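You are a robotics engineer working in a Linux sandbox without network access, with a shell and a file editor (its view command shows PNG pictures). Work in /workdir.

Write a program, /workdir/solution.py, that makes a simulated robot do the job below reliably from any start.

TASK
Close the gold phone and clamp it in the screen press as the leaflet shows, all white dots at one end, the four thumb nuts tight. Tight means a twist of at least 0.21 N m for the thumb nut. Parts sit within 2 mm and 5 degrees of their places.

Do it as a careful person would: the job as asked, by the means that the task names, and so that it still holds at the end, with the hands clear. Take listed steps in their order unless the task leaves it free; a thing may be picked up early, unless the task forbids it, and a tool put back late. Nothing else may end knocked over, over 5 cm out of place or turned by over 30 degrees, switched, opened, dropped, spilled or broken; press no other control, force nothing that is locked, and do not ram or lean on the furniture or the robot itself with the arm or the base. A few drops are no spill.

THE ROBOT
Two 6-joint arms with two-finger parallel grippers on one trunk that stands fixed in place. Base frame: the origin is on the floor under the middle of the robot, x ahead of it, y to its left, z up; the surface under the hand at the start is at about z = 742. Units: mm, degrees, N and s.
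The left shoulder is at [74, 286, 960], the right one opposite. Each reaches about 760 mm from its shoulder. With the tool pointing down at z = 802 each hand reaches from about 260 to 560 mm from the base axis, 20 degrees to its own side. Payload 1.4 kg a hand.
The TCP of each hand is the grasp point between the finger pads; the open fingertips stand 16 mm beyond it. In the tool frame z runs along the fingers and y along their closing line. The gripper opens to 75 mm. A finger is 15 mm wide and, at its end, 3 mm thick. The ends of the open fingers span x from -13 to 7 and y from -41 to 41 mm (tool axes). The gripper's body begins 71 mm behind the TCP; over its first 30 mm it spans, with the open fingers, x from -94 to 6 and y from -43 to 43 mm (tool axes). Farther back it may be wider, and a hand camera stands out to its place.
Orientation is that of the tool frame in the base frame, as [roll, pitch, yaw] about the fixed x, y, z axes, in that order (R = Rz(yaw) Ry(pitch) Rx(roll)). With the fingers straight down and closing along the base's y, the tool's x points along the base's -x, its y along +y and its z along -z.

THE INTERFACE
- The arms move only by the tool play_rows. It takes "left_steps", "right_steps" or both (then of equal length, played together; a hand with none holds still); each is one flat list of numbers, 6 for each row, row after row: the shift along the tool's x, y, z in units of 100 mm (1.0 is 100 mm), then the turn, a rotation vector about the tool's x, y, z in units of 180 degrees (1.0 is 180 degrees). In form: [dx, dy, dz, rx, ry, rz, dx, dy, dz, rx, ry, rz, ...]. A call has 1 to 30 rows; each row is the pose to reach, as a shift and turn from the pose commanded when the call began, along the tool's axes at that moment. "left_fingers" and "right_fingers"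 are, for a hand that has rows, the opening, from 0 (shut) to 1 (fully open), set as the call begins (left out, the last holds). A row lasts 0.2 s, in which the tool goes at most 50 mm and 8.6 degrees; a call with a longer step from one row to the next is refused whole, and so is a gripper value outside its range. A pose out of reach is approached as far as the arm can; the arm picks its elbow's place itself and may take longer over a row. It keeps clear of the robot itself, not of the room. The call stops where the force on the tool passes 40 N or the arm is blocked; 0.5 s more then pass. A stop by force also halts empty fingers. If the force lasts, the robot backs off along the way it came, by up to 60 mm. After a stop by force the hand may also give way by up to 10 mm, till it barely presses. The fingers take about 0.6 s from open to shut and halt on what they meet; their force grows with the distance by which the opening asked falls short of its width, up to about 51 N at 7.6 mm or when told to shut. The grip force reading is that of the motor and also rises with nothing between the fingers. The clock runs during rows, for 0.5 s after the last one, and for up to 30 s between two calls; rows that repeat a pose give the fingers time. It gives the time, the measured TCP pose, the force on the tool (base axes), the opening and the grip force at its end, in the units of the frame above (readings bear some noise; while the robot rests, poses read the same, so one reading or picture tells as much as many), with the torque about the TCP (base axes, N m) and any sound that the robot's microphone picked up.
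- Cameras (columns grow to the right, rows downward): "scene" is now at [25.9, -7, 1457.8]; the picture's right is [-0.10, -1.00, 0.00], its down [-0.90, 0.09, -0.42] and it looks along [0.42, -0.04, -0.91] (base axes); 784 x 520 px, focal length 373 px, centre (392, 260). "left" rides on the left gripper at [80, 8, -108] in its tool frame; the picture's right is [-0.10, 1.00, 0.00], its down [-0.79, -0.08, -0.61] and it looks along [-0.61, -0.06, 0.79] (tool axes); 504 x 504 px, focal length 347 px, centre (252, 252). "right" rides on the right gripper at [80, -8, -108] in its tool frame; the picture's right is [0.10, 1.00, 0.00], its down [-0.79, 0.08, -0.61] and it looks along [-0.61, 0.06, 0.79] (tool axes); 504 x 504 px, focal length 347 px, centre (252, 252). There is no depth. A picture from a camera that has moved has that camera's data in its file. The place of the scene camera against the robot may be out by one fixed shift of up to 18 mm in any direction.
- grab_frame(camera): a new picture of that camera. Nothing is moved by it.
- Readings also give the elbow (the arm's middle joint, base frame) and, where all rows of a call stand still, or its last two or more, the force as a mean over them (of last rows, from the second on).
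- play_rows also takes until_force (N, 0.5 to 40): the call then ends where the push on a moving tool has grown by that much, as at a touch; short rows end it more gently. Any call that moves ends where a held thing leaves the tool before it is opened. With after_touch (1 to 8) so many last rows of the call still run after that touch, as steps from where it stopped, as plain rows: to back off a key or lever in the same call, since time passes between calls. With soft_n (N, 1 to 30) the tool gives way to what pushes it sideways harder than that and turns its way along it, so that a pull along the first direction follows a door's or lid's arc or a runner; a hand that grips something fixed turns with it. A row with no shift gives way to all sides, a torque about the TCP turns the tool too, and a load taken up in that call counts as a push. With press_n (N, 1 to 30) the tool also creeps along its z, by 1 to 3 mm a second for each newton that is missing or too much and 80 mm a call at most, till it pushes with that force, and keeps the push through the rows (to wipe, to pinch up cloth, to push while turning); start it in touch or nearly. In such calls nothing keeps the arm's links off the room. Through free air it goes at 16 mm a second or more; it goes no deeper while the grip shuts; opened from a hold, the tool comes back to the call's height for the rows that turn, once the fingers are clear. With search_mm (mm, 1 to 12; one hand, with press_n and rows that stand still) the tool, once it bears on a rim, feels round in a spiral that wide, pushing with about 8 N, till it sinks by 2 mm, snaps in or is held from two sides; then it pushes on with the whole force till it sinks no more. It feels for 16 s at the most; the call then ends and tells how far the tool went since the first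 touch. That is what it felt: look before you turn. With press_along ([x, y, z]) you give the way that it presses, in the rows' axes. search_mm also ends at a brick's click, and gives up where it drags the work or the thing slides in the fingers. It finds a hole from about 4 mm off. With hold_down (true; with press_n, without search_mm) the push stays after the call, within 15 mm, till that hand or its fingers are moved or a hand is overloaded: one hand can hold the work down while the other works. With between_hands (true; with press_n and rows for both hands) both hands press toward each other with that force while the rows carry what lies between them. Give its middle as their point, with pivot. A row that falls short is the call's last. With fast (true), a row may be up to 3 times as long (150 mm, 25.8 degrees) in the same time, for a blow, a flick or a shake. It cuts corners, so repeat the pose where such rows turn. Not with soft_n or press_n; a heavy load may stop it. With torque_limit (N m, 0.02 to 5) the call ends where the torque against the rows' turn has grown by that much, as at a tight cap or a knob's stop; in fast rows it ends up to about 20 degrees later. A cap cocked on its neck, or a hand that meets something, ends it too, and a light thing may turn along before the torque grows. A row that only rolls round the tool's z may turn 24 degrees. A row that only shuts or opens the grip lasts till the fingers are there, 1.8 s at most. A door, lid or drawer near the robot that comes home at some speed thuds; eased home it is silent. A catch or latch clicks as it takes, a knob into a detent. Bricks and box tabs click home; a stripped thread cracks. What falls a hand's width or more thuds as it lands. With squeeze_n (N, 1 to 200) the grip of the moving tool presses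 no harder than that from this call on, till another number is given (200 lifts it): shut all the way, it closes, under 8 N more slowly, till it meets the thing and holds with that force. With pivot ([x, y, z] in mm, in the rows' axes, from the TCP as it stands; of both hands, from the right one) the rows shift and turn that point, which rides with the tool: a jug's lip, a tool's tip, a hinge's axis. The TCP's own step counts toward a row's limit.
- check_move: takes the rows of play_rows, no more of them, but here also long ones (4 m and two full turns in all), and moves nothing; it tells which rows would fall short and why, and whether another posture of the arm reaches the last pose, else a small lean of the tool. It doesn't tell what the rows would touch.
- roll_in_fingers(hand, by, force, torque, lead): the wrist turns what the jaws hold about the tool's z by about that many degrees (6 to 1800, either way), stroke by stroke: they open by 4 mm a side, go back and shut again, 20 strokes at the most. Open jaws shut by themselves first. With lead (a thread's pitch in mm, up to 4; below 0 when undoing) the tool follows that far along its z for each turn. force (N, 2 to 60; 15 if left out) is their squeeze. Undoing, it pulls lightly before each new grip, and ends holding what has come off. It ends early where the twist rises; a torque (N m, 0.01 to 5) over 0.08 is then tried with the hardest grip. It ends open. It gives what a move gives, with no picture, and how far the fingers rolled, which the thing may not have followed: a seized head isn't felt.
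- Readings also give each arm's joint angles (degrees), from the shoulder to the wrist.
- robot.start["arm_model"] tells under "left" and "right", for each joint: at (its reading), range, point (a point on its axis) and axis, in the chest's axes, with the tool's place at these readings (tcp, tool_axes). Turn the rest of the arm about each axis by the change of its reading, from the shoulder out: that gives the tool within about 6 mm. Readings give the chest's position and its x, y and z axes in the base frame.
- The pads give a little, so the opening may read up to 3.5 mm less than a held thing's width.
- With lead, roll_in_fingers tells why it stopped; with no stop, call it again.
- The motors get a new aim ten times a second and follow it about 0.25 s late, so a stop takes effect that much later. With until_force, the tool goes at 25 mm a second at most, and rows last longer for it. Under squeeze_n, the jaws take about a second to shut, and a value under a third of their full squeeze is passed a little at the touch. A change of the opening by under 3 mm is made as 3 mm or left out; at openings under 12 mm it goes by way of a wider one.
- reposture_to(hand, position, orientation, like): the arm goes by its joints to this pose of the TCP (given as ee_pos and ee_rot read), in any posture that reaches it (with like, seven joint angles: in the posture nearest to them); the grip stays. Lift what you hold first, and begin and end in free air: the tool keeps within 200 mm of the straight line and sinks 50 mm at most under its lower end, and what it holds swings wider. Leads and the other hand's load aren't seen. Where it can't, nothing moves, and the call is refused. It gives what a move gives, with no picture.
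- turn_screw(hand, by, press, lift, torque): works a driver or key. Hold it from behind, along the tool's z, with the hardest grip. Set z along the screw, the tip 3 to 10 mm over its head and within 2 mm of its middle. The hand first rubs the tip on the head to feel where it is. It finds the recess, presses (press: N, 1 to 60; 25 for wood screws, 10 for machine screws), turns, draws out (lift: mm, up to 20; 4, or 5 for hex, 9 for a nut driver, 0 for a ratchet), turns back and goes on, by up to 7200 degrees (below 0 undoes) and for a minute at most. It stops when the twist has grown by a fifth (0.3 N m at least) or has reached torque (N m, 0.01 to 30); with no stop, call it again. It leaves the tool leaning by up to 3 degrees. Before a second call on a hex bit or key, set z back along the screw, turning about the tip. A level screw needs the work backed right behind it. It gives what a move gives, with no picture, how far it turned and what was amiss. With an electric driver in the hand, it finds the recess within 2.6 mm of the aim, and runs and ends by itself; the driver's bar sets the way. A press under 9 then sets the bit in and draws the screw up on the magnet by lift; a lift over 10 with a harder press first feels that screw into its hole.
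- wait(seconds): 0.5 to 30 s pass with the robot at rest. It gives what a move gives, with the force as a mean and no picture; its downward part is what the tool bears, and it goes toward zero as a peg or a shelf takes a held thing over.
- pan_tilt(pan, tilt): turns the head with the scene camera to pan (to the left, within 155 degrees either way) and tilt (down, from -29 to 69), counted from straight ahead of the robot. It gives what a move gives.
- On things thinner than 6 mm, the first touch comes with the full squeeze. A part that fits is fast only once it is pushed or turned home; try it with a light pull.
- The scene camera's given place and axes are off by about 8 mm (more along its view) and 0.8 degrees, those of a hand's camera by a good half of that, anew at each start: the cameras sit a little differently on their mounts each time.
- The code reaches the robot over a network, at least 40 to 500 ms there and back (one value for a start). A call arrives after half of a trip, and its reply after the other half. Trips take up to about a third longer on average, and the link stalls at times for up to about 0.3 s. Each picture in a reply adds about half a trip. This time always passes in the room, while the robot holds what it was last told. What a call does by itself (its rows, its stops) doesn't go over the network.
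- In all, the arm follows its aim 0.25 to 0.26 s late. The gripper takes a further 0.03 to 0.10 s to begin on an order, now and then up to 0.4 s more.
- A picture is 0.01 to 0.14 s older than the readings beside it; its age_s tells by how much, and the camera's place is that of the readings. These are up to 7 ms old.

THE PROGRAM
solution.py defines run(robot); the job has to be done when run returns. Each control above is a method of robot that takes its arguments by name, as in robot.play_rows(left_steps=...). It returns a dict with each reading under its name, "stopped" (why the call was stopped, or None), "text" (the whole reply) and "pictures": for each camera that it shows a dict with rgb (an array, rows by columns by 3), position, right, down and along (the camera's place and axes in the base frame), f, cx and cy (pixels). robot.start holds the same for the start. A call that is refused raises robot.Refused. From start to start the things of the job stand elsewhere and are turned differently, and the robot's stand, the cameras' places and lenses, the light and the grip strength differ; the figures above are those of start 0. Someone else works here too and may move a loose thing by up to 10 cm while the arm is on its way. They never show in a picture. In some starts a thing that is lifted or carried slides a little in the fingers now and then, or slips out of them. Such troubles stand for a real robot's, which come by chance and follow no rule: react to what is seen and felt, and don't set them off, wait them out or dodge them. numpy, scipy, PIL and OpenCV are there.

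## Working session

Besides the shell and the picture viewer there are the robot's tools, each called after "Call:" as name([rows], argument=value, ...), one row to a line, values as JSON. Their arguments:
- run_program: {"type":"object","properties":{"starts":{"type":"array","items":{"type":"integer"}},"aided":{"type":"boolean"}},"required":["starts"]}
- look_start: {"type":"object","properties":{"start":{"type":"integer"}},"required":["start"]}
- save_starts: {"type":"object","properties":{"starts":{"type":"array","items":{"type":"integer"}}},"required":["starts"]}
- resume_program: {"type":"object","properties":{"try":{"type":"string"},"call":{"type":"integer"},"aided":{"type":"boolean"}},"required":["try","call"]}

Start 0 reads:
time_s: 0.0
left_ee_pos: [271.4, 45.6, 963.1]
left_ee_rot: [-179.9, 1.1, 179.6]
left_wrist_force: [-0.2, 0.3, -0.3]
left_torque: [0.0, -0.01, -0.03]
left_gripper_width: 75.0
left_finger_force: 0.0
left_joint angles: [45.2, 18.8, 0.0, 86.2, 74.2, 90.7, 44.8]
left_elbow: [134.1, 225.0, 1210.0]
right_ee_pos: [349.0, -185.7, 963.5]
right_ee_rot: [179.1, 0.5, 180.0]
right_wrist_force: [-0.2, 0.1, -0.8]
right_torque: [-0.01, 0.0, -0.01]
right_gripper_width: 75.0
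right_finger_force: 0.1
right_joint angles: [18.6, 16.9, 0.0, 88.8, 73.5, 89.3, 18.6]
right_elbow: [152.0, -269.0, 1212.9]
chest position: [0.0, -0.1, 960.0]
chest axes: [[1.0, 0.0, 0.0], [0.0, 1.0, 0.0], [0.0, 0.0, 1.0]]
head pan, tilt: [-5.5, 65.2]
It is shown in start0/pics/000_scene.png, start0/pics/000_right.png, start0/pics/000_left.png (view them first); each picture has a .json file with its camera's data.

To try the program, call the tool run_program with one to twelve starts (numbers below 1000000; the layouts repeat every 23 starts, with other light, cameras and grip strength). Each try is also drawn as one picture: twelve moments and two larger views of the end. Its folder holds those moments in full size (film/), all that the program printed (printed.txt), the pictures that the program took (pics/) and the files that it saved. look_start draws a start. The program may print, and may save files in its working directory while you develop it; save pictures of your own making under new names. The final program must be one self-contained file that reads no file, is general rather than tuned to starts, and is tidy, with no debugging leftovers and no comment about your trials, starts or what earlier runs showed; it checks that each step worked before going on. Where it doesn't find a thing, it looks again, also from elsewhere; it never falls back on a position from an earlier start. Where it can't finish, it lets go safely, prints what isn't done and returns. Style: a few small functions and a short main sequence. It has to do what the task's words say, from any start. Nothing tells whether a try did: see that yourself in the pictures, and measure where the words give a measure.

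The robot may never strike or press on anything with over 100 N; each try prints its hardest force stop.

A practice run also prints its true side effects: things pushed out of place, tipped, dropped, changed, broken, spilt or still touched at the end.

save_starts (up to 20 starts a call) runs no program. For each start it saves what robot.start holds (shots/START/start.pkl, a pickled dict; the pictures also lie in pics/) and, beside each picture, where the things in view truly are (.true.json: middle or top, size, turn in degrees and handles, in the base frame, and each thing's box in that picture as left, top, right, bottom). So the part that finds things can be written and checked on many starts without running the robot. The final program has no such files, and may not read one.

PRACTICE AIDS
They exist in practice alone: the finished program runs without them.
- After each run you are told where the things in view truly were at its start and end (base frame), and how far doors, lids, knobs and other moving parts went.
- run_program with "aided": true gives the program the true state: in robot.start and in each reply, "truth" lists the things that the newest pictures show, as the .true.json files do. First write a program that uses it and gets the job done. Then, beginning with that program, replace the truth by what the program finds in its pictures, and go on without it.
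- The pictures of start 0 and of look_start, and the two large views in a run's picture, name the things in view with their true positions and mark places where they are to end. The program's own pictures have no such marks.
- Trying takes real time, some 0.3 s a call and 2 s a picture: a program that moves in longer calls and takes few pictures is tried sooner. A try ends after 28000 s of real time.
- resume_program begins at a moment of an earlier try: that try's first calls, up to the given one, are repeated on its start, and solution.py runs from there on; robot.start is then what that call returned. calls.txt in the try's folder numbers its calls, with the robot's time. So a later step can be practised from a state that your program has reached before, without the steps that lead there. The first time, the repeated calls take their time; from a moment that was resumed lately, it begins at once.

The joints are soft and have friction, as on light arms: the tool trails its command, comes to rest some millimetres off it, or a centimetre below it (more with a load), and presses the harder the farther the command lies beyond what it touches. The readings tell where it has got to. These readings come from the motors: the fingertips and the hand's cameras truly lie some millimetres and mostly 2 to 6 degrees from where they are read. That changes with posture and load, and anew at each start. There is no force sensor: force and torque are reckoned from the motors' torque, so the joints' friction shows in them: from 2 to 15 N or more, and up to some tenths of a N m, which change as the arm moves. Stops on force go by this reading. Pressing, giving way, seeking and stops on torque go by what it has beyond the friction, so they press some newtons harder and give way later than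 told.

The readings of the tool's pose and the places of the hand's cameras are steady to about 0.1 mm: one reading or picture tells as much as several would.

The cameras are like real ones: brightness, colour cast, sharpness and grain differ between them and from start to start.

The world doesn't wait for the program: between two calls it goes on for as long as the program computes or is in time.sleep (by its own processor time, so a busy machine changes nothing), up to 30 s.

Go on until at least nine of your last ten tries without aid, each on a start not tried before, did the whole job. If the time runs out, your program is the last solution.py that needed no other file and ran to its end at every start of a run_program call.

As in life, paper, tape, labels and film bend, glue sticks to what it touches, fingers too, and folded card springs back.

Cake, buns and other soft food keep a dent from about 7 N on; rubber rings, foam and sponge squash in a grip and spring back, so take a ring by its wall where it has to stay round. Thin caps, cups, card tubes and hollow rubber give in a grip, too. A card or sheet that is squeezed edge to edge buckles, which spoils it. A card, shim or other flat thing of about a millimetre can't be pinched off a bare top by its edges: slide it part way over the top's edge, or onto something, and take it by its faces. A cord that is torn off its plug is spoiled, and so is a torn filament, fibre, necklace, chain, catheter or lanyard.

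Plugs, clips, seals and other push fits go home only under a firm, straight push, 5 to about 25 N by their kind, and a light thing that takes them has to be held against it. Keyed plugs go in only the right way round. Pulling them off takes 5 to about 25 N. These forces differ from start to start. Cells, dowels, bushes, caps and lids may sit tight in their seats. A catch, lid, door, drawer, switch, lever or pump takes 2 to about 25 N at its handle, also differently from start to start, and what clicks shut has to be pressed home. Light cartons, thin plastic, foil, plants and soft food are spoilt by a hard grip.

```bash
cd /workdir; ls -laR . | head -50; cat start0/pics/*.json
```

```text
.:
total 16
drwxr-xr-x  4 agent agent 4096 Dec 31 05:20 .
drwxr-xr-x 22 root  root  4096 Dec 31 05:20 ..
drwxr-xr-x  2 agent agent 4096 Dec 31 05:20 pics
drwxr-xr-x  3 agent agent 4096 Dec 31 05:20 start0

./pics:
total 8
drwxr-xr-x 2 agent agent 4096 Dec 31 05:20 .
drwxr-xr-x 4 agent agent 4096 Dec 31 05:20 ..

./start0:
total 12
drwxr-xr-x 3 agent agent 4096 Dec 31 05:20 .
drwxr-xr-x 4 agent agent 4096 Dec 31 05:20 ..
drwxr-xr-x 2 agent agent 4096 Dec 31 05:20 pics

./start0/pics:
total 1160
drwxr-xr-x 2 agent agent   4096 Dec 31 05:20 .
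drwxr-xr-x 3 agent agent   4096 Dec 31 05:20 ..
-rw-r--r-- 1 agent agent    196 Jan  1  1970 000_left.json
-rw-r--r-- 1 agent agent 316732 Jan  1  1970 000_left.png
-rw-r--r-- 1 agent agent    194 Jan  1  1970 000_right.json
-rw-r--r-- 1 agent agent 296409 Jan  1  1970 000_right.png
-rw-r--r-- 1 agent agent    195 Jan  1  1970 000_scene.json
-rw-r--r-- 1 agent agent 547099 Jan  1  1970 000_scene.png
{"position": [190.0, 54.9, 1069.5], "right": [0.1056, 0.9945, -0.0009], "down": [0.775, -0.0818, 0.6267], "along": [0.6232, -0.0668, -0.7792], "f": 346.6, "cx": 252.0, "cy": 252.0, "age_s": 0.027}{"position": [268.3, -195.7, 1070.9], "right": [-0.0969, 0.9952, 0.0144], "down": [0.7813, 0.067, 0.6205], "along": [0.6166, 0.0714, -0.784], "f": 346.6, "cx": 252.0, "cy": 252.0, "age_s": 0.02}{"position": [25.9, -7.0, 1457.8], "right": [-0.0962, -0.9954, 0.0], "down": [-0.9039, 0.0873, -0.4187], "along": [0.4168, -0.0403, -0.9081], "f": 372.8, "cx": 392.0, "cy": 260.0, "age_s": 0.022}
```

View /workdir/start0/pics/000_scene.png

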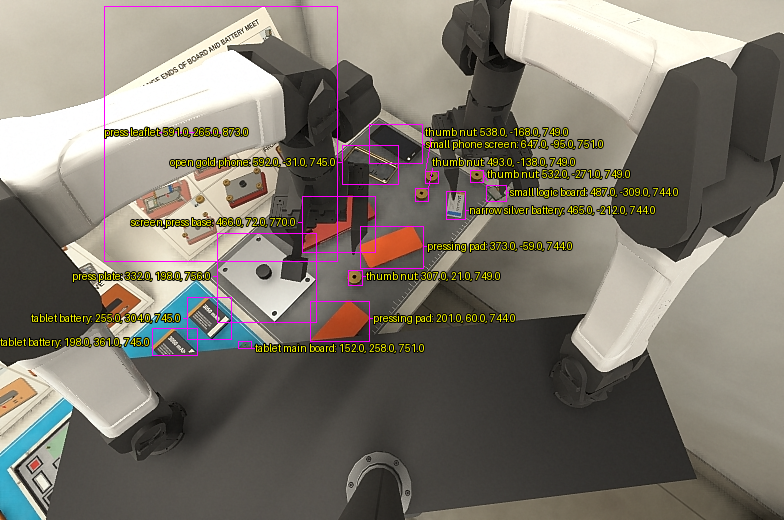

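View /workdir/start0/pics/000_right.png

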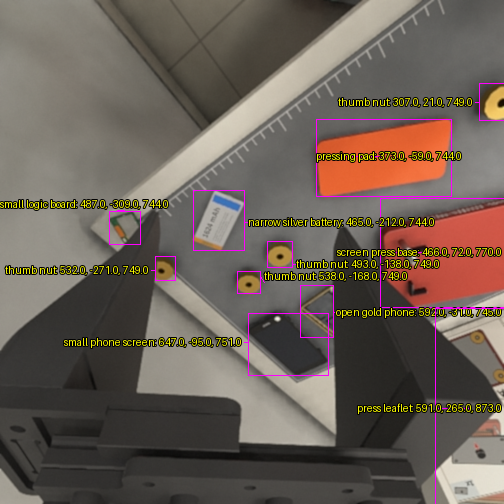

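View /workdir/start0/pics/000_left.png

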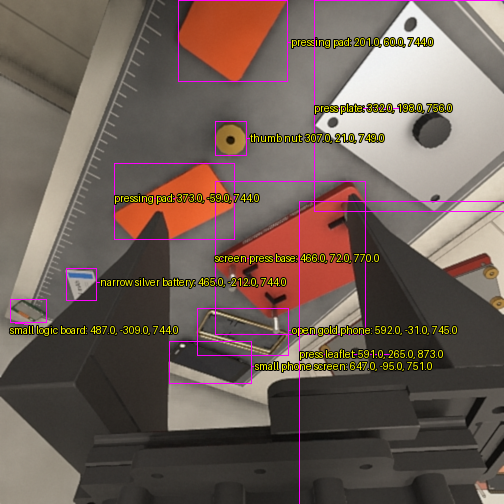

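Call:
save_starts(starts=[0,1,2,3,4,5,6,7,8,9,10,11])

```text
shots/0: start.pkl, pics/000_scene.true.json, pics/000_right.true.json, pics/000_left.true.json
shots/1: start.pkl, pics/000_scene.true.json, pics/000_right.true.json, pics/000_left.true.json
shots/2: start.pkl, pics/000_scene.true.json, pics/000_right.true.json, pics/000_left.true.json
shots/3: start.pkl, pics/000_scene.true.json, pics/000_right.true.json, pics/000_left.true.json
shots/4: start.pkl, pics/000_scene.true.json, pics/000_right.true.json, pics/000_left.true.json
shots/5: start.pkl, pics/000_scene.true.json, pics/000_right.true.json, pics/000_left.true.json
shots/6: start.pkl, pics/000_scene.true.json, pics/000_right.true.json, pics/000_left.true.json
shots/7: start.pkl, pics/000_scene.true.json, pics/000_right.true.json, pics/000_left.true.json
shots/8: start.pkl, pics/000_scene.true.json, pics/000_right.true.json, pics/000_left.true.json
shots/9: start.pkl, pics/000_scene.true.json, pics/000_right.true.json, pics/000_left.true.json
shots/10: start.pkl, pics/000_scene.true.json, pics/000_right.true.json, pics/000_left.true.json
shots/11: start.pkl, pics/000_scene.true.json, pics/000_right.true.json, pics/000_left.true.json
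```

Call:
look_start(start=1)

```text
time_s: 0.0
left_ee_pos: [314.0, 243.9, 962.4]
left_ee_rot: [179.5, 0.7, 179.9]
left_wrist_force: [-0.1, 0.1, 0.6]
left_torque: [0.02, 0.01, 0.0]
left_gripper_width: 74.9
left_finger_force: 0.0
left_joint angles: [11.0, 6.3, 0.0, 101.9, 71.2, 90.6, 10.9]
left_elbow: [107.9, 291.0, 1221.9]
right_ee_pos: [272.1, -11.1, 964.1]
right_ee_rot: [179.1, 0.0, -179.7]
right_wrist_force: [-0.3, -0.2, 0.4]
right_torque: [0.02, 0.02, 0.03]
right_gripper_width: 74.9
right_finger_force: 0.1
right_joint angles: [48.2, 25.0, 0.0, 77.6, 76.8, 89.4, 47.9]
right_elbow: [148.0, -202.0, 1199.2]
chest position: [0.0, -0.1, 960.1]
chest axes: [[1.0, 0.0, 0.0], [0.0, 1.0, 0.0], [0.0, 0.0, 1.0]]
head pan, tilt: [26.4, 57.7]
pictures: runs/002_start1/pics/000_scene.png, runs/002_start1/pics/000_right.png, runs/002_start1/pics/000_left.png
```

```bash
cd /workdir; ls -R shots/0; cat shots/0/pics/000_scene.true.json; python3 -c "
import pickle
d=pickle.load(open('shots/0/start.pkl','rb'))
for k,v in d.items():
    if k!='pictures': print(k,':',v)
print({k:{a:(b if a!='rgb' else b.shape) for a,b in v.items()} for k,v in d['pictures'].items()})
"; nproc; free -g; python3 -c "import cv2,scipy,numpy;print(cv2.__version__,scipy.__version__,numpy.__version__)"; pip list 2>/dev/null
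```

```text
shots/0:
pics
start.pkl

shots/0/pics:
000_left.json
000_left.png
000_left.true.json
000_right.json
000_right.png
000_right.true.json
000_scene.json
000_scene.png
000_scene.true.json
{"time_s": 0.0, "things": [{"name": "screen press base", "centre": [466.0, 72.0, 770.0], "size": [180.0, 122.0, 55.0], "yaw": -66.0, "tilt": 0, "foot_top_z": [742.0, 797.0], "box": [302, 196, 375, 252]}, {"name": "pressing pad", "centre": [201.0, 60.0, 744.0], "size": [124.0, 58.0, 5.0], "yaw": -45.0, "tilt": 0, "foot_top_z": [742.0, 747.0], "box": [310, 301, 369, 341]}, {"name": "open gold phone", "centre": [592.0, -31.0, 745.0], "size": [124.0, 58.0, 7.0], "yaw": 53.0, "tilt": 0, "foot_top_z": [742.0, 749.0], "box": [342, 145, 398, 184]}, {"name": "small logic board", "centre": [487.0, -309.0, 744.0], "size": [30.0, 36.0, 4.0], "yaw": -64.0, "tilt": 0, "foot_top_z": [742.0, 746.0], "box": [486, 185, 506, 201]}, {"name": "narrow silver battery", "centre": [465.0, -212.0, 744.0], "size": [68.0, 34.0, 4.0], "yaw": 163.0, "tilt": 0, "foot_top_z": [742.0, 746.0], "box": [446, 191, 465, 219]}, {"name": "small phone screen", "centre": [647.0, -95.0, 751.0], "size": [124.0, 58.0, 3.0], "yaw": 45.0, "tilt": 0, "foot_top_z": [749.0, 752.0], "box": [369, 124, 422, 163]}, {"name": "pressing pad", "centre": [373.0, -59.0, 744.0], "size": [124.0, 58.0, 5.0], "yaw": 108.0, "tilt": 0, "foot_top_z": [742.0, 747.0], "box": [360, 226, 423, 268]}, {"name": "press plate", "centre": [332.0, 198.0, 756.0], "size": [168.0, 112.0, 28.0], "yaw": 45.0, "tilt": 0, "foot_top_z": [742.0, 770.0], "box": [217, 233, 316, 322]}, {"name": "thumb nut", "centre": [493.0, -138.0, 749.0], "size": [28.0, 28.0, 15.0], "yaw": 6.0, "tilt": 0, "foot_top_z": [742.0, 757.0], "box": [415, 188, 428, 201]}, {"name": "thumb nut",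 "centre": [538.0, -168.0, 749.0], "size": [28.0, 28.0, 15.0], "yaw": 140.0, "tilt": 0, "foot_top_z": [742.0, 757.0], "box": [425, 171, 438, 183]}, {"name": "thumb nut", "centre": [532.0, -271.0, 749.0], "size": [28.0, 28.0, 15.0], "yaw": -129.0, "tilt": 0, "foot_top_z": [742.0, 757.0], "box": [470, 170, 483, 182]}, {"name": "thumb nut", "centre": [307.0, 21.0, 749.0], "size": [28.0, 28.0, 15.0], "yaw": 98.0, "tilt": 0, "foot_top_z": [742.0, 757.0], "box": [348, 270, 362, 285]}, {"name": "tablet main board", "centre": [152.0, 258.0, 751.0], "size": [110.0, 30.0, 4.0], "yaw": -45.0, "tilt": 0, "foot_top_z": [749.0, 753.0], "box": [238, 341, 251, 348]}, {"name": "tablet battery", "centre": [255.0, 304.0, 745.0], "size": [48.0, 74.0, 6.0], "yaw": -45.0, "tilt": 0, "foot_top_z": [742.0, 748.0], "box": [187, 297, 231, 339]}, {"name": "tablet battery", "centre": [198.0, 361.0, 745.0], "size": [48.0, 74.0, 6.0], "yaw": -45.0, "tilt": 0, "foot_top_z": [742.0, 748.0], "box": [152, 328, 197, 355]}, {"name": "press leaflet", "centre": [591.0, 265.0, 873.0], "size": [420.0, 193.0, 265.0], "yaw": -48.0, "tilt": 0, "foot_top_z": [740.0, 1005.0], "box": [104, 6, 337, 261]}]}stopped : None
text : time_s: 0.0
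left_ee_pos: [271.4, 45.6, 963.1]
left_ee_rot: [-179.9, 1.1, 179.6]
left_wrist_force: [-0.2, 0.3, -0.3]
left_torque: [0.0, -0.01, -0.03]
left_gripper_width: 75.0
left_finger_force: 0.0
left_joint angles: [45.2, 18.8, 0.0, 86.2, 74.2, 90.7, 44.8]
left_elbow: [134.1, 225.0, 1210.0]
right_ee_pos: [349.0, -185.7, 963.5]
right_ee_rot: [179.1, 0.5, 180.0]
right_wrist_force: [-0.2, 0.1, -0.8]
right_torque: [-0.01, 0.0, -0.01]
right_gripper_width: 75.0
right_finger_force: 0.1
right_joint angles: [18.6, 16.9, 0.0, 88.8, 73.5, 89.3, 18.6]
right_elbow: [152.0, -269.0, 1212.9]
chest position: [0.0, -0.1, 960.0]
chest axes: [[1.0, 0.0, 0.0], [0.0, 1.0, 0.0], [0.0, 0.0, 1.0]]
head pan, tilt: [-5.5, 65.2]
time_s : 0.0
left_ee_pos : [271.4, 45.6, 963.1]
left_ee_rot : [-179.9, 1.1, 179.6]
left_wrist_force : [-0.2, 0.3, -0.3]
left_torque : [0.0, -0.01, -0.03]
left_gripper_width : 75.0
left_finger_force : 0.0
left_joint angles : [45.2, 18.8, 0.0, 86.2, 74.2, 90.7, 44.8]
left_elbow : [134.1, 225.0, 1210.0]
right_ee_pos : [349.0, -185.7, 963.5]
right_ee_rot : [179.1, 0.5, 180.0]
right_wrist_force : [-0.2, 0.1, -0.8]
right_torque : [-0.01, 0.0, -0.01]
right_gripper_width : 75.0
right_finger_force : 0.1
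right_joint angles : [18.6, 16.9, 0.0, 88.8, 73.5, 89.3, 18.6]
right_elbow : [152.0, -269.0, 1212.9]
chest position : [0.0, -0.1, 960.0]
chest axes : [[1.0, 0.0, 0.0], [0.0, 1.0, 0.0], [0.0, 0.0, 1.0]]
head pan, tilt : [-5.5, 65.2]
arm_model : {'left': {'at': [45.2, 18.83, 0.0, 86.19, 74.17, 90.68, 44.81], 'range': [[-148.0, 173.0], [-88.0, 118.0], [0.0, 0.0], [2.0, 175.0], [-88.0, 88.0], [2.0, 178.0], [-118.0, 118.0]], 'point': [[60.0, 300.0, -40.9], [74.1, 285.8, 0.0], [74.1, 285.8, 0.0], [134.1, 225.3, 249.9], [311.8, 46.4, 244.3], [340.4, 17.6, 170.9], [313.2, 45.6, 135.0]], 'axis': [[0.0, 0.0, -1.0], [0.7095, 0.7047, 0.0], [0.0, 0.0, 0.0], [0.7095, 0.7047, 0.0], [0.7095, 0.7047, 0.0], [0.7046, -0.7095, 0.0141], [-0.0184, 0.0016, 0.9998]], 'slides': [False, False, False, False, False, False, False], 'tcp': [271.6, 45.7, 3.2], 'tool_axes': [[-0.9998, 0.0067, -0.0185], [0.0067, 1.0, -0.0015], [0.0184, -0.0016, -0.9998]]}, 'right': {'at': [18.61, 16.9, 0.0, 88.77, 73.53, 89.29, 18.6], 'range': [[-148.0, 173.0], [-88.0, 118.0], [0.0, 0.0], [2.0, 175.0], [-88.0, 88.0], [2.0, 178.0], [-118.0, 118.0]], 'point': [[60.0, -300.0, -40.9], [78.9, -293.6, 0.0], [78.9, -293.6, 0.0], [151.7, -269.1, 252.6], [390.6, -188.6, 244.2], [429.0, -175.7, 170.8], [391.9, -187.8, 134.9]], 'axis': [[0.0, 0.0, 1.0], [-0.3192, 0.9477, 0.0], [0.0, 0.0, 0.0], [-0.3192, 0.9477, 0.0], [-0.3192, 0.9477, 0.0], [-0.9476, -0.3191, -0.0139], [0.0092, 0.0162, -0.9998]], 'slides': [False, False, False, False, False, False, False], 'tcp': [349.1, -185.6, 3.5], 'tool_axes': [[-1.0, -0.0002, -0.0092], [-0.0004, 0.9999, 0.0162], [0.0092, 0.0162, -0.9998]]}}
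{'scene': {'position': array([  25.9,   -7. , 1457.8]), 'right': array([-0.0962, -0.9954,  0.    ]), 'down': array([-0.9039,  0.0873, -0.4187]), 'along': array([ 0.4168, -0.0403, -0.9081]), 'f': 372.8, 'cx': 392.0, 'cy': 260.0, 'age_s': 0.022, 'rgb': (520, 784, 3)}, 'right': {'position': array([ 268.3, -195.7, 1070.9]), 'right': array([-0.0969,  0.9952,  0.0144]), 'down': array([0.7813, 0.067 , 0.6205]), 'along': array([ 0.6166,  0.0714, -0.784 ]), 'f': 346.6, 'cx': 252.0, 'cy': 252.0, 'age_s': 0.02, 'rgb': (504, 504, 3)}, 'left': {'position': array([ 190. ,   54.9, 1069.5]), 'right': array([ 1.056e-01,  9.945e-01, -9.000e-04]), 'down': array([ 0.775 , -0.0818,  0.6267]), 'along': array([ 0.6232, -0.0668, -0.7792]), 'f': 346.6, 'cx': 252.0, 'cy': 252.0, 'age_s': 0.027, 'rgb': (504, 504, 3)}}
2
               total        used        free      shared  buff/cache   available
Mem:               3           0           3           0           0           3
Swap:              0           0           0
4.12.0 1.16.1 2.3.5
```

View /workdir/runs/002_start1/pics/000_scene.png

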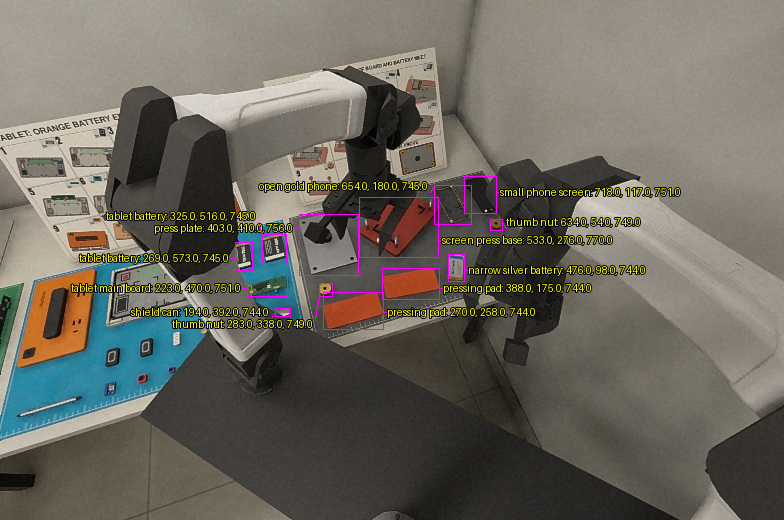

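Call:
save_starts(starts=[12,13,14,15,16,17,18,19,20,21,22])

```text
shots/12: start.pkl, pics/000_scene.true.json, pics/000_right.true.json, pics/000_left.true.json
shots/13: start.pkl, pics/000_scene.true.json, pics/000_right.true.json, pics/000_left.true.json
shots/14: start.pkl, pics/000_scene.true.json, pics/000_right.true.json, pics/000_left.true.json
shots/15: start.pkl, pics/000_scene.true.json, pics/000_right.true.json, pics/000_left.true.json
shots/16: start.pkl, pics/000_scene.true.json, pics/000_right.true.json, pics/000_left.true.json
shots/17: start.pkl, pics/000_scene.true.json, pics/000_right.true.json, pics/000_left.true.json
shots/18: start.pkl, pics/000_scene.true.json, pics/000_right.true.json, pics/000_left.true.json
shots/19: start.pkl, pics/000_scene.true.json, pics/000_right.true.json, pics/000_left.true.json
shots/20: start.pkl, pics/000_scene.true.json, pics/000_right.true.json, pics/000_left.true.json
shots/21: start.pkl, pics/000_scene.true.json, pics/000_right.true.json, pics/000_left.true.json
shots/22: start.pkl, pics/000_scene.true.json, pics/000_right.true.json, pics/000_left.true.json
```

```bash
cd /workdir; cat > tab.py <<'E'
import json,glob,pickle,sys
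for s in range(23):
    T={}
    for c in ['scene','left','right']:
        try: d=json.load(open(f'shots/{s}/pics/000_{c}.true.json'))
        except: continue
        for t in d['things']:
            T[(t['name'],tuple(t['centre']))]=t
    st=pickle.load(open(f'shots/{s}/start.pkl','rb'))
    print('==',s,st['left_ee_pos'],st['right_ee_pos'],st['head pan, tilt'])
    out=[]
    for k in sorted(T):
        t=T[k]
        if 'tablet' in t['name']: continue
        c=t['centre']
        out.append(f"{t['name']}({c[0]:.0f},{c[1]:.0f},{t['foot_top_z'][0]:.0f};{t['yaw']:.0f})")
    print(' '.join(out))
E
sleep 5; python3 tab.py
```

```text
== 0 [271.4, 45.6, 963.1] [349.0, -185.7, 963.5] [-5.5, 65.2]
narrow silver battery(465,-212,742;163) open gold phone(592,-31,742;53) press leaflet(591,265,740;-48) press plate(332,198,742;45) pressing pad(201,60,742;-45) pressing pad(373,-59,742;108) screen press base(466,72,742;-66) small logic board(487,-309,742;-64) small phone screen(647,-95,749;45) thumb nut(307,21,742;98) thumb nut(493,-138,742;6) thumb nut(532,-271,742;-129) thumb nut(538,-168,742;140)
== 1 [314.0, 243.9, 962.4] [272.1, -11.1, 964.1] [26.4, 57.7]
narrow silver battery(476,98,742;18) open gold phone(654,180,742;45) press plate(403,410,742;45) pressing pad(270,258,742;-46) pressing pad(388,175,742;-51) screen press base(533,276,742;-10) shield can(194,392,742;-45) small logic board(415,37,740;-52) small phone screen(718,117,749;45) thumb nut(283,338,742;-47) thumb nut(527,46,742;100) thumb nut(574,-47,742;-21) thumb nut(634,54,742;-8)
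== 2 [301.3, 254.6, 1005.5] [272.4, -7.2, 964.8] [26.0, 58.9]
narrow silver battery(501,158,742;39) open gold phone(610,226,742;49) press plate(368,446,742;47) pressing pad(280,301,742;-131) pressing pad(349,122,742;-75) screen press base(473,276,742;-150) small logic board(524,20,742;-107) small phone screen(682,152,749;45) thumb nut(240,351,742;-51) thumb nut(516,97,742;51) thumb nut(576,123,742;157) thumb nut(592,-22,740;-100)
== 3 [340.9, 288.9, 963.3] [324.8, -85.1, 963.8] [11.8, 61.1]
narrow silver battery(568,-88,742;-140) open gold phone(643,99,742;43) press plate(367,298,742;47) pressing pad(269,190,742;-49) pressing pad(402,106,742;36) screen press base(559,240,742;-44) shield can(194,322,742;-45) small logic board(539,36,742;117) small phone screen(712,46,749;43) thumb nut(447,216,742;-28) thumb nut(451,36,742;-142) thumb nut(500,-64,742;-179) thumb nut(623,-31,742;-152)
== 4 [265.8, 59.9, 964.1] [352.8, -268.3, 965.9] [2.0, 61.5]
narrow silver battery(573,-198,742;126) open gold phone(646,-40,742;39) press plate(403,198,742;45) pressing pad(269,62,742;-44) pressing pad(371,-45,742;138) screen press base(509,54,742;-2) shield can(194,180,742;-45) small logic board(467,-130,742;67) small phone screen(702,-102,749;42) thumb nut(333,86,742;134) thumb nut(550,-266,742;-62) thumb nut(574,-121,742;131) thumb nut(661,-197,742;-31)
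== 5 [335.9, 212.0, 963.4] [262.4, -83.4, 997.9] [12.9, 61.5]
narrow silver battery(398,-40,742;44) open gold phone(621,77,742;38) press leaflet(691,331,740;-44) press plate(368,304,742;45) pressing pad(247,148,742;-42) pressing pad(389,75,742;-68) screen press base(494,186,742;136) small logic board(697,-43,740;-95) small phone screen(682,11,749;45) thumb nut(271,231,742;-165) thumb nut(451,-71,742;94) thumb nut(484,-24,742;63) thumb nut(575,-59,742;115)
== 6 [345.7, 247.4, 962.5] [272.3, -22.3, 965.5] [18.7, 60.5]
narrow silver battery(518,101,742;-52) open gold phone(617,145,742;39) press leaflet(687,376,740;-44) press plate(368,375,742;45) pressing pad(230,230,742;-45) pressing pad(339,120,742;-45) screen press base(450,239,742;56) small logic board(691,13,740;-119) small phone screen(674,86,749;43) thumb nut(258,299,742;-87) thumb nut(450,74,742;98) thumb nut(504,-41,742;-158) thumb nut(537,5,742;69)
== 7 [266.9, 62.5, 995.5] [287.3, -170.0, 999.7] [13.4, 63.7]
narrow silver battery(483,-124,742;11) open gold phone(624,2,742;46) press plate(365,229,742;43) pressing pad(230,88,742;-45) pressing pad(390,-86,742;150) screen press base(425,54,742;-45) small logic board(510,-215,742;-72) small phone screen(678,-51,749;44) thumb nut(271,150,742;-117) thumb nut(455,-170,742;-93) thumb nut(533,-62,742;110) thumb nut(636,-181,740;84)
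== 8 [339.5, 206.1, 961.9] [268.0, -48.0, 963.0] [26.2, 61.8]
narrow silver battery(350,9,742;62) open gold phone(544,153,742;38) press leaflet(671,364,740;-45) press plate(295,384,742;46) pressing pad(269,120,742;-45) pressing pad(357,147,742;-48) screen press base(428,255,742;-56) small logic board(457,-118,742;22) small phone screen(609,93,749;45) thumb nut(212,239,742;91) thumb nut(415,-29,742;-167) thumb nut(466,69,742;-64) thumb nut(467,0,742;-146)
== 9 [310.2, 125.2, 963.2] [306.8, -132.5, 1005.9] [5.2, 62.7]
narrow silver battery(464,-58,742;-23) open gold phone(654,39,742;45) press plate(420,253,742;42) pressing pad(265,124,742;-45) pressing pad(375,14,742;-45) screen press base(542,121,742;32) shield can(194,251,742;-45) small logic board(455,26,742;175) small phone screen(718,-25,749;45) thumb nut(370,119,742;-55) thumb nut(492,-20,742;-69) thumb nut(528,-108,742;-5) thumb nut(583,-40,742;-135)
== 10 [253.9, 102.3, 1008.0] [306.1, -131.7, 963.5] [9.6, 62.2]
narrow silver battery(473,-95,742;-140) open gold phone(619,74,742;45) press plate(424,315,742;-46) pressing pad(236,171,742;-43) pressing pad(348,63,742;-55) screen press base(507,141,742;59) small logic board(518,-152,742;46) small phone screen(674,15,749;47) thumb nut(347,183,742;68) thumb nut(422,-20,742;-28) thumb nut(548,-102,742;105) thumb nut(563,-6,742;127)
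== 11 [302.5, 139.3, 962.3] [320.8, -92.4, 963.1] [20.0, 62.5]
narrow silver battery(444,-35,742;-38) open gold phone(619,70,742;49) press plate(368,307,742;45) pressing pad(229,161,742;-41) pressing pad(352,44,742;-115) screen press base(494,177,742;-46) small logic board(537,-143,742;17) small phone screen(674,12,749;44) thumb nut(309,186,742;-26) thumb nut(496,-99,742;-145) thumb nut(530,-2,742;47) thumb nut(599,-62,742;158)
== 12 [302.3, 134.1, 963.2] [320.3, -93.6, 962.6] [7.4, 62.5]
narrow silver battery(447,-93,742;-127) open gold phone(610,22,742;46) press leaflet(629,319,740;-45) press plate(366,219,742;43) pressing pad(257,107,742;-34) pressing pad(341,-19,742;-43) screen press base(508,122,742;-50) small logic board(433,-5,742;-133) small phone screen(676,-59,749;49) thumb nut(403,36,742;-137) thumb nut(487,-144,742;-11) thumb nut(581,-139,742;44) thumb nut(629,-190,740;60)
== 13 [310.8, 242.8, 962.6] [266.4, -57.7, 997.2] [20.4, 61.5]
narrow silver battery(298,188,742;137) open gold phone(596,106,742;49) press leaflet(674,342,740;-45) press plate(325,339,742;47) pressing pad(203,186,742;-44) pressing pad(325,85,742;-66) screen press base(469,211,742;-13) small logic board(387,96,742;94) small phone screen(647,46,749;45) thumb nut(240,247,742;143) thumb nut(439,56,742;-54) thumb nut(532,18,742;9)
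== 14 [310.9, 243.0, 985.0] [269.8, -40.7, 989.5] [14.8, 61.8]
narrow silver battery(520,-47,742;68) open gold phone(623,148,742;52) press leaflet(711,348,740;-46) press plate(367,374,742;44) pressing pad(230,230,742;-45) pressing pad(363,138,742;-64) screen press base(479,247,742;-44) small logic board(600,-56,742;128) small phone screen(681,86,749;46) thumb nut(288,266,742;-170) thumb nut(490,42,742;110) thumb nut(537,92,742;-32) thumb nut(565,41,742;112)
== 15 [342.0, 197.9, 961.8] [270.9, -49.0, 962.4] [20.5, 61.7]
narrow silver battery(439,-69,742;-32) open gold phone(595,57,742;42) press leaflet(649,351,740;-46) press plate(368,304,742;45) pressing pad(259,150,742;-60) pressing pad(351,21,742;-72) screen press base(497,195,742;-51) small logic board(465,39,742;92) small phone screen(674,15,749;49) thumb nut(413,114,742;41) thumb nut(509,-56,742;-24) thumb nut(529,-124,742;53) thumb nut(595,-65,742;-150)
== 16 [334.4, 210.5, 962.3] [260.1, -78.5, 985.6] [15.4, 59.7]
narrow silver battery(492,-55,742;-47) open gold phone(619,74,742;45) press leaflet(720,277,740;-43) press plate(368,304,742;45) pressing pad(353,90,742;109) pressing pad(407,-23,742;44) screen press base(493,152,742;-43) small logic board(427,-111,740;62) small phone screen(682,11,749;45) thumb nut(277,206,742;166) thumb nut(525,-117,742;50) thumb nut(542,-4,742;-175) thumb nut(605,-106,742;43)
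== 17 [319.9, 236.4, 961.7] [270.9, -46.2, 987.4] [20.5, 60.4]
narrow silver battery(562,-43,742;151) open gold phone(618,155,742;48) press leaflet(696,395,740;-45) press plate(398,381,742;-130) pressing pad(269,192,742;-40) pressing pad(385,128,742;41) screen press base(493,228,742;-43) small logic board(434,56,742;-23) small phone screen(682,81,749;45) thumb nut(260,317,742;-166) thumb nut(447,-11,742;46) thumb nut(505,4,742;146) thumb nut(528,66,742;-37)
== 18 [306.8, 250.2, 963.4] [272.0, -44.4, 963.6] [17.7, 61.4]
narrow silver battery(453,46,742;-58) open gold phone(624,154,742;40) press leaflet(603,460,740;-45) press plate(355,384,742;47) pressing pad(230,230,742;-45) pressing pad(378,159,742;-87) screen press base(503,272,742;116) small logic board(533,-112,742;162) small phone screen(674,84,749;43) thumb nut(287,276,742;-70) thumb nut(490,-71,742;88) thumb nut(537,75,742;83) thumb nut(565,-12,742;-167)
== 19 [289.8, 165.5, 990.0] [264.1, -66.0, 1016.0] [12.2, 63.5]
narrow silver battery(434,-26,742;161) open gold phone(594,116,742;44) press leaflet(581,404,740;-44) press plate(341,330,742;49) pressing pad(208,180,742;-47) pressing pad(360,80,742;-173) screen press base(463,196,742;143) small logic board(506,-94,742;79) small phone screen(643,54,749;45) thumb nut(249,240,742;-109) thumb nut(457,30,742;-124) thumb nut(503,2,742;-143) thumb nut(578,-22,742;152)
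== 20 [303.1, 145.1, 962.5] [314.6, -117.9, 962.8] [11.9, 60.6]
narrow silver battery(634,-135,742;-90) open gold phone(659,31,742;40) press plate(407,253,742;49) pressing pad(270,135,742;-47) pressing pad(383,23,742;-44) screen press base(546,154,742;-46) shield can(194,251,742;-45) small logic board(486,42,742;132) small phone screen(718,-25,749;45) thumb nut(401,97,742;-70) thumb nut(474,-44,742;67) thumb nut(546,15,742;-128) thumb nut(562,-101,742;-168)
== 21 [313.6, 108.0, 962.1] [331.1, -219.9, 961.9] [22.0, 64.9]
narrow silver battery(417,-11,742;139) open gold phone(620,-62,742;46) press leaflet(676,200,740;-43) press plate(368,163,742;45) pressing pad(252,11,742;-37) pressing pad(347,-112,742;-10) screen press base(499,46,742;-43) small logic board(594,-241,742;-23) small phone screen(682,-131,749;45) thumb nut(326,36,742;151) thumb nut(476,-147,742;-21) thumb nut(484,-221,742;-66) thumb nut(568,-184,742;-179)
== 22 [268.9, 61.6, 962.1] [275.3, -192.5, 1028.1] [-2.4, 62.6]
narrow silver battery(518,-179,742;145) open gold phone(633,-47,742;-139) press plate(403,198,742;45) pressing pad(266,52,742;-41) pressing pad(387,-35,742;33) screen press base(529,82,742;-54) shield can(194,180,742;-45) small logic board(546,-254,742;-126) small phone screen(706,-104,749;46) thumb nut(295,118,742;152) thumb nut(495,-98,742;172) thumb nut(601,-172,742;141) thumb nut(621,-258,737;157)
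```

```bash
cd /workdir; cat > solution.py <<'E'
import numpy as np, pickle
from scipy.spatial.transform import Rotation as Rot
DOWN=np.diag([-1.,1,-1])
def pose(yaw,lean=0):
    return Rot.from_euler('z',yaw,degrees=True).as_matrix()@Rot.from_euler('y',-lean,degrees=True).as_matrix()@DOWN
def rep(robot,h,p,R):
    try:
        r=robot.reposture_to(hand=h,position=[float(x) for x in p],orientation=[float(x) for x in Rot.from_matrix(R).as_euler('xyz',degrees=True)])
        print('cmd',np.round(p,1),np.round(Rot.from_matrix(R).as_euler('xyz',degrees=True),1)); print(r['text'])
        return r
    except robot.Refused as e:
        print('refused',e)
def run(robot):
    print(robot.start.get('truth'))
    print([a for a in dir(robot) if not a.startswith('_')])
    rep(robot,'right',[300,-400,960],pose(0))
    rep(robot,'left',[200,560,1000],pose(45))
    r=robot.pan_tilt(pan=15,tilt=52)
    print(r['text'])
    r=robot.grab_frame(camera='scene'); print(r['text'], r.keys())
    c=np.array([591,265,873.]); a=np.radians(42); n=np.array([np.cos(a),np.sin(a),0]); t=np.array([-n[1],n[0],0])
    R=pose(42,20)
    al=R@np.array([-.61,-.06,.79])
    for d,s,u in [(330,0,0),(200,130,55),(200,0,55),(200,-130,55),(200,-130,-50),(200,0,-50),(200,130,-50)]:
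        cam=c+t*s+u*(np.array([0,0,.85])+.5*n)-al*d
        p=cam-R@np.array([80,8,-108.])
        rep(robot,'left',p,R)
        robot.grab_frame(camera='left')
E
```

```text
(no output)
```

Call:
run_program(starts=[0], aided=true)

```text
start 0: the program ran to its end; ended at 19 s after 18 calls; force stops 1, the hardest at 75 N; side effects: none; picture: runs/004_start0/film.png
truly, at the start (base frame, mm): screen press base middle [466.0, 72.0, 770.0], turned -66.0 degrees; pressing pad middle [201.0, 60.0, 744.0], turned -45.0 degrees; open gold phone middle [592.0, -31.0, 745.0], turned 53.0 degrees; small logic board middle [487.0, -309.0, 744.0], turned -64.0 degrees; narrow silver battery middle [465.0, -212.0, 744.0], turned 163.0 degrees; small phone screen middle [647.0, -95.0, 751.0], turned 45.0 degrees; pressing pad middle [373.0, -59.0, 744.0], turned 108.0 degrees; press plate middle [332.0, 198.0, 756.0], turned 45.0 degrees; thumb nut middle [493.0, -138.0, 749.0], turned 6.0 degrees; thumb nut middle [538.0, -168.0, 749.0], turned 140.0 degrees; thumb nut middle [532.0, -271.0, 749.0], turned -129.0 degrees; thumb nut middle [307.0, 21.0, 749.0], turned 98.0 degrees; tablet main board middle [152.0, 258.0, 751.0], turned -45.0 degrees; tablet battery middle [255.0, 304.0, 745.0], turned -45.0 degrees; tablet battery middle [198.0, 361.0, 745.0], turned -45.0 degrees; press leaflet middle [591.0, 265.0, 873.0], turned -48.0 degrees
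truly, at the end (base frame, mm): screen press base middle [466.0, 72.0, 770.0], turned -66.0 degrees; pressing pad middle [201.0, 60.0, 744.0], turned -45.0 degrees; open gold phone middle [592.0, -31.0, 745.0], turned 53.0 degrees; small logic board middle [487.0, -309.0, 744.0], turned -64.0 degrees; narrow silver battery middle [465.0, -212.0, 744.0], turned 163.0 degrees; small phone screen middle [647.0, -95.0, 751.0], turned 45.0 degrees; pressing pad middle [373.0, -59.0, 744.0], turned 108.0 degrees; press plate middle [332.0, 198.0, 756.0], turned 45.0 degrees; thumb nut middle [493.0, -138.0, 749.0], turned 6.0 degrees; thumb nut middle [538.0, -168.0, 749.0], turned 140.0 degrees; thumb nut middle [532.0, -271.0, 749.0], turned -129.0 degrees; thumb nut middle [307.0, 21.0, 749.0], turned 98.0 degrees; press leaflet middle [591.0, 265.0, 873.0], turned -48.0 degrees; tablet battery middle [255.0, 304.0, 745.0], turned -45.0 degrees; tablet battery middle [198.0, 361.0, 745.0], turned -45.0 degrees; tablet main board middle [152.0, 258.0, 751.0], turned -45.0 degrees
d [566.7 248.5 952.4] [-180.   20. -138.]
time_s: 11.9
left_ee_pos: [566.4, 248.6, 956.5]
left_ee_rot: [-178.8, 20.3, -138.1]
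left_wrist_force: [-3.4, 1.0, -0.1]
left_torque: [-0.04, -0.07, -0.02]
left_gripper_width: 75.0
left_finger_force: 0.2
left_joint angles: [6.9, 59.7, 0.0, 19.3, 86.4, 104.3, 46.7]
left_elbow: [306.0, 269.6, 1092.9]
right_ee_pos: [326.3, -353.6, 960.6]
right_ee_rot: [-179.5, -0.5, -179.9]
right_wrist_force: [-0.8, 0.0, 0.1]
right_torque: [-0.04, 0.04, 0.01]
right_gripper_width: 75.0
right_finger_force: 0.1
right_joint angles: [-9.5, 9.9, 0.0, 98.4, 72.2, 90.6, -9.6]
right_elbow: [124.1, -311.0, 1219.9]
chest position: [0.0, -0.1, 960.0]
chest axes: [[1.0, -0.0001, 0.0], [0.0001, 1.0, 0.0], [0.0, 0.0, 1.0]]
head pan, tilt: [14.9, 52.0]
stops so far: 1, the hardest at 75 N
refused it found no way there; nothing moved
refused it found no way there; nothing moved
cmd [527.7 213.4 863.1] [-180.   20. -138.]
time_s: 15.8
left_ee_pos: [527.3, 213.6, 858.3]
left_ee_rot: [179.7, 19.0, -138.6]
left_wrist_force: [5.2, -1.4, 0.1]
left_torque: [-0.04, 0.05, -0.03]
left_gripper_width: 75.0
left_finger_force: 0.1
left_joint angles: [11.7, 44.6, 0.0, 69.6, 54.3, 105.3, 51.7]
left_elbow: [261.1, 257.9, 1148.0]
right_ee_pos: [326.4, -353.5, 960.5]
right_ee_rot: [-179.5, -0.5, -179.9]
right_wrist_force: [-1.0, -0.5, -0.4]
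right_torque: [-0.04, 0.03, 0.03]
right_gripper_width: 75.0
right_finger_force: 0.1
right_joint angles: [-9.5, 9.9, 0.0, 98.4, 72.2, 90.6, -9.6]
right_elbow: [124.1, -311.0, 1219.9]
chest position: [0.0, -0.1, 960.0]
chest axes: [[1.0, 0.0, 0.0], [0.0, 1.0, 0.0], [0.0, 0.0, 1.0]]
head pan, tilt: [14.9, 52.0]
stops so far: 1, the hardest at 75 N
cmd [440.7 310.  863.1] [-180.   20. -138.]
time_s: 17.9
left_ee_pos: [440.2, 310.9, 859.6]
left_ee_rot: [179.2, 19.8, -137.8]
left_wrist_force: [4.4, 0.8, -0.8]
left_torque: [-0.01, 0.05, 0.08]
left_gripper_width: 75.0
left_finger_force: 0.1
left_joint angles: [0.1, 22.6, 0.0, 104.8, 38.3, 103.8, 40.7]
left_elbow: [181.1, 300.0, 1203.9]
right_ee_pos: [326.5, -353.4, 960.5]
right_ee_rot: [-179.5, -0.5, -179.9]
right_wrist_force: [-1.8, 0.3, 0.6]
right_torque: [-0.05, 0.03, -0.03]
right_gripper_width: 75.0
right_finger_force: 0.0
right_joint angles: [-9.4, 9.9, 0.0, 98.4, 72.2, 90.6, -9.6]
right_elbow: [124.1, -311.0, 1219.9]
chest position: [0.0, -0.1, 960.0]
chest axes: [[1.0, 0.0001, 0.0], [-0.0001, 1.0, 0.0], [0.0, 0.0, 1.0]]
head pan, tilt: [14.9, 52.0]
stops so far: 1, the hardest at 75 N
```

```bash
cd /workdir; ls -R runs/004_start0; cat runs/004_start0/calls.txt; head -c 7500 runs/004_start0/printed.txt | tail -c 4800
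```

```text
runs/004_start0:
calls.txt
film
film.png
pics
printed.txt
solution.py

runs/004_start0/film:
00_0s.png
01_0s.png
02_5s.png
03_5s.png
04_6s.png
05_6s.png
06_12s.png
07_12s.png
08_18s.png
09_18s.png
10_19s.png
11_19s.png

runs/004_start0/pics:
000_left.json
000_left.png
000_right.json
000_right.png
000_scene.json
000_scene.png
005_scene.json
005_scene.png
007_left.json
007_left.png
009_left.json
009_left.png
012_left.json
012_left.png
014_left.json
014_left.png
016_left.json
016_left.png
018_left.json
018_left.png
021_left.json
021_left.png
1 1.4 s reposture_to
2 3.7 s reposture_to
3 5.3 s pan_tilt
4 5.6 s grab_frame
5 7.8 s reposture_to
6 8.1 s grab_frame
7 9.6 s reposture_to
8 10.0 s grab_frame
9 11.9 s reposture_to
10 12.3 s grab_frame
11 13.1 s grab_frame
12 14.0 s grab_frame
13 15.8 s reposture_to
14 16.2 s grab_frame
15 17.9 s reposture_to
16 18.2 s grab_frame
 [-179.4, -0.6, -180.0]
right_wrist_force: [-2.1, -0.6, -0.5]
right_torque: [0.01, 0.01, 0.04]
right_gripper_width: 75.0
right_finger_force: 0.0
right_joint angles: [-9.6, 9.8, 0.0, 98.5, 72.2, 90.6, -9.6]
right_elbow: [124.1, -311.0, 1219.9]
the right forearm leant on something, up to 19 N
chest position: [0.0, -0.1, 960.0]
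chest axes: [[1.0, -0.0001, 0.0], [0.0001, 1.0, 0.0], [0.0, 0.0, 1.0]]
head pan, tilt: [-5.5, 65.2]
stops so far: 1, the hardest at 75 N
stopped (right hand): the force on the tool passed its limit at 75 N (the readings are from after the stop); the commanded pose is now the measured one
cmd [ 200  560 1000] [-180.    0. -135.]
time_s: 3.7
left_ee_pos: [200.3, 562.7, 995.2]
left_ee_rot: [179.3, -0.3, -134.7]
left_wrist_force: [0.3, 0.4, -1.3]
left_torque: [0.06, 0.01, 0.1]
left_gripper_width: 75.0
left_finger_force: 0.2
left_joint angles: [-59.4, 15.2, 0.0, 83.9, 81.0, 90.7, -14.1]
left_elbow: [105.0, 377.0, 1214.9]
right_ee_pos: [325.9, -353.7, 960.5]
right_ee_rot: [-179.5, -0.6, -179.9]
right_wrist_force: [-2.2, 0.1, -1.6]
right_torque: [-0.02, 0.05, 0.01]
right_gripper_width: 75.0
right_finger_force: 0.1
right_joint angles: [-9.5, 9.8, 0.0, 98.5, 72.2, 90.6, -9.6]
right_elbow: [124.1, -311.0, 1219.9]
chest position: [0.0, -0.1, 960.0]
chest axes: [[1.0, 0.0002, 0.0], [-0.0002, 1.0, 0.0], [0.0, 0.0, 1.0]]
head pan, tilt: [-5.5, 65.2]
stops so far: 1, the hardest at 75 N
time_s: 5.3
left_ee_pos: [200.4, 562.8, 995.2]
left_ee_rot: [179.3, -0.3, -134.7]
left_wrist_force: [0.8, 1.1, -0.6]
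left_torque: [0.05, 0.02, 0.03]
left_gripper_width: 75.0
left_finger_force: 0.0
left_joint angles: [-59.4, 15.2, 0.0, 83.9, 80.9, 90.7, -14.1]
left_elbow: [105.0, 377.0, 1214.9]
right_ee_pos: [325.9, -353.8, 960.5]
right_ee_rot: [-179.5, -0.6, -180.0]
right_wrist_force: [-1.8, -0.5, -0.4]
right_torque: [-0.03, 0.05, -0.04]
right_gripper_width: 75.0
right_finger_force: 0.0
right_joint angles: [-9.5, 9.8, 0.0, 98.4, 72.2, 90.6, -9.6]
right_elbow: [124.1, -311.0, 1219.9]
chest position: [0.0, -0.1, 960.0]
chest axes: [[1.0, 0.0, 0.0], [0.0, 1.0, 0.0], [0.0, 0.0, 1.0]]
head pan, tilt: [14.9, 52.0]
stops so far: 1, the hardest at 75 N
taken dict_keys(['stopped', 'text', 'taken', 'truth', 'pictures'])
cmd [459.6 162.6 975. ] [-180.   20. -138.]
time_s: 7.8
left_ee_pos: [457.1, 160.9, 977.4]
left_ee_rot: [-179.6, 19.7, -138.7]
left_wrist_force: [-4.3, 1.4, -2.6]
left_torque: [-0.06, -0.02, -0.04]
left_gripper_width: 75.0
left_finger_force: 0.1
left_joint angles: [21.0, 29.4, 0.0, 67.2, 73.6, 107.2, 60.7]
left_elbow: [200.1, 246.1, 1190.0]
right_ee_pos: [326.0, -353.8, 960.5]
right_ee_rot: [-179.5, -0.6, -179.9]
right_wrist_force: [-2.3, 0.1, -1.0]
right_torque: [0.0, 0.01, 0.03]
right_gripper_width: 75.0
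right_finger_force: 0.0
right_joint angles: [-9.5, 9.8, 0.0, 98.4, 72.2, 90.6, -9.6]
right_elbow: [124.1, -311.0, 1219.9]
chest position: [0.0, -0.2, 960.0]
chest axes: [[1.0, -0.0001, 0.0], [0.0001, 1.0, 0.0], [0.0, 0.0, 1.0]]
head pan, tilt: [14.9, 52.0]
stops so far: 1, the hardest at 75 N
cmd [479.7 345.1 952.4] [-180.   20. -138.]
time_s: 9.6
left_ee_pos: [479.5, 348.6, 947.8]
left_ee_rot: [179.0, 19.6, -137.5]
left_wrist_force: [3.0, 0.1, 1.1]
left_torque: [0.08, 0.06, 0.07]
left_gripper_width: 75.0
left_finger_force: 0.0
left_joint angles: [-5.1, 27.3, 0.0, 77.4, 60.1, 102.6, 35.9]
left_elbow: [200.2, 313.0, 1194.8]
right_ee_pos: [326.2, -353.5, 960.5]
right_ee_rot: [-179.5, -0.5, -179.9]
right_wrist_force: [-2.0, -0.3, -0.1]
right_torque: [0.0, 0.04, 0.0]
right_gripper_width: 75.0
right_finger_force: 0.0
right_joint angles: [-9.5, 9.9, 0.0, 98.4, 72.2, 90.6, -9.6]
right_elbow: [124.1, -311.0, 1219.9]
chest position: [0.0, -0.1, 960.0]
chest axes: [[1.0, 0.0001, 0.0], [-0.0001, 1.0, 0.0], [0.0, 0.0, 1.0]]
head pan, tilt: [14.9, 52.0]
stops so far: 1, the hardest at 75 N
cmd [566.7 248.5 952.4] [-180.   20. -138.]
time_s: 11.9
left_ee_pos: [566.4, 248.6, 956.5]
left_ee_rot: [-178.8, 20.3, -138.1]
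left_wrist_force: [-3.4, 1.0, -0.1]
left_torque: [-0.04, -0.07, -0.02]
left_gripper_width: 75.0
left_finger_force: 0.2
left_joint angles: [6.9, 59.7, 0.0, 19.3, 86.4, 104.3, 46.7]
left_elbow: [306.0, 269.6, 1092.9]
right_ee_pos: [326.3, -353.6, 960.6]
right_ee_rot: [-179.5, -0.5, -179.9]
right_wrist_force: [-0.8, 0.0, 0.1]
right_torque: [-0.04, 0.04, 0.01]
right_gripper_width: 75.0
right_finger_force: 0.1
right_joint angles: [-9.5, 9.9, 0.0, 98.4, 72.2, 90.6, -9.6]
right_elbow: [124.1, -311.0, 1219.9]
chest position: [0.0, -0.1, 960.0]
chest axes: [[1.0, -0.0001, 0.0], [0.0001, 1.0, 0.0], [0.0, 0.0, 1.0]]
head pan, tilt: [14.9, 52.0]
stops so far: 1, the hardest at 75 N
refused it found no way there; nothing moved
refused it found no way there; nothing moved
cmd [527.7 213.4 863.1] [-180.   20. -138.]
time_s: 15.8
le
```

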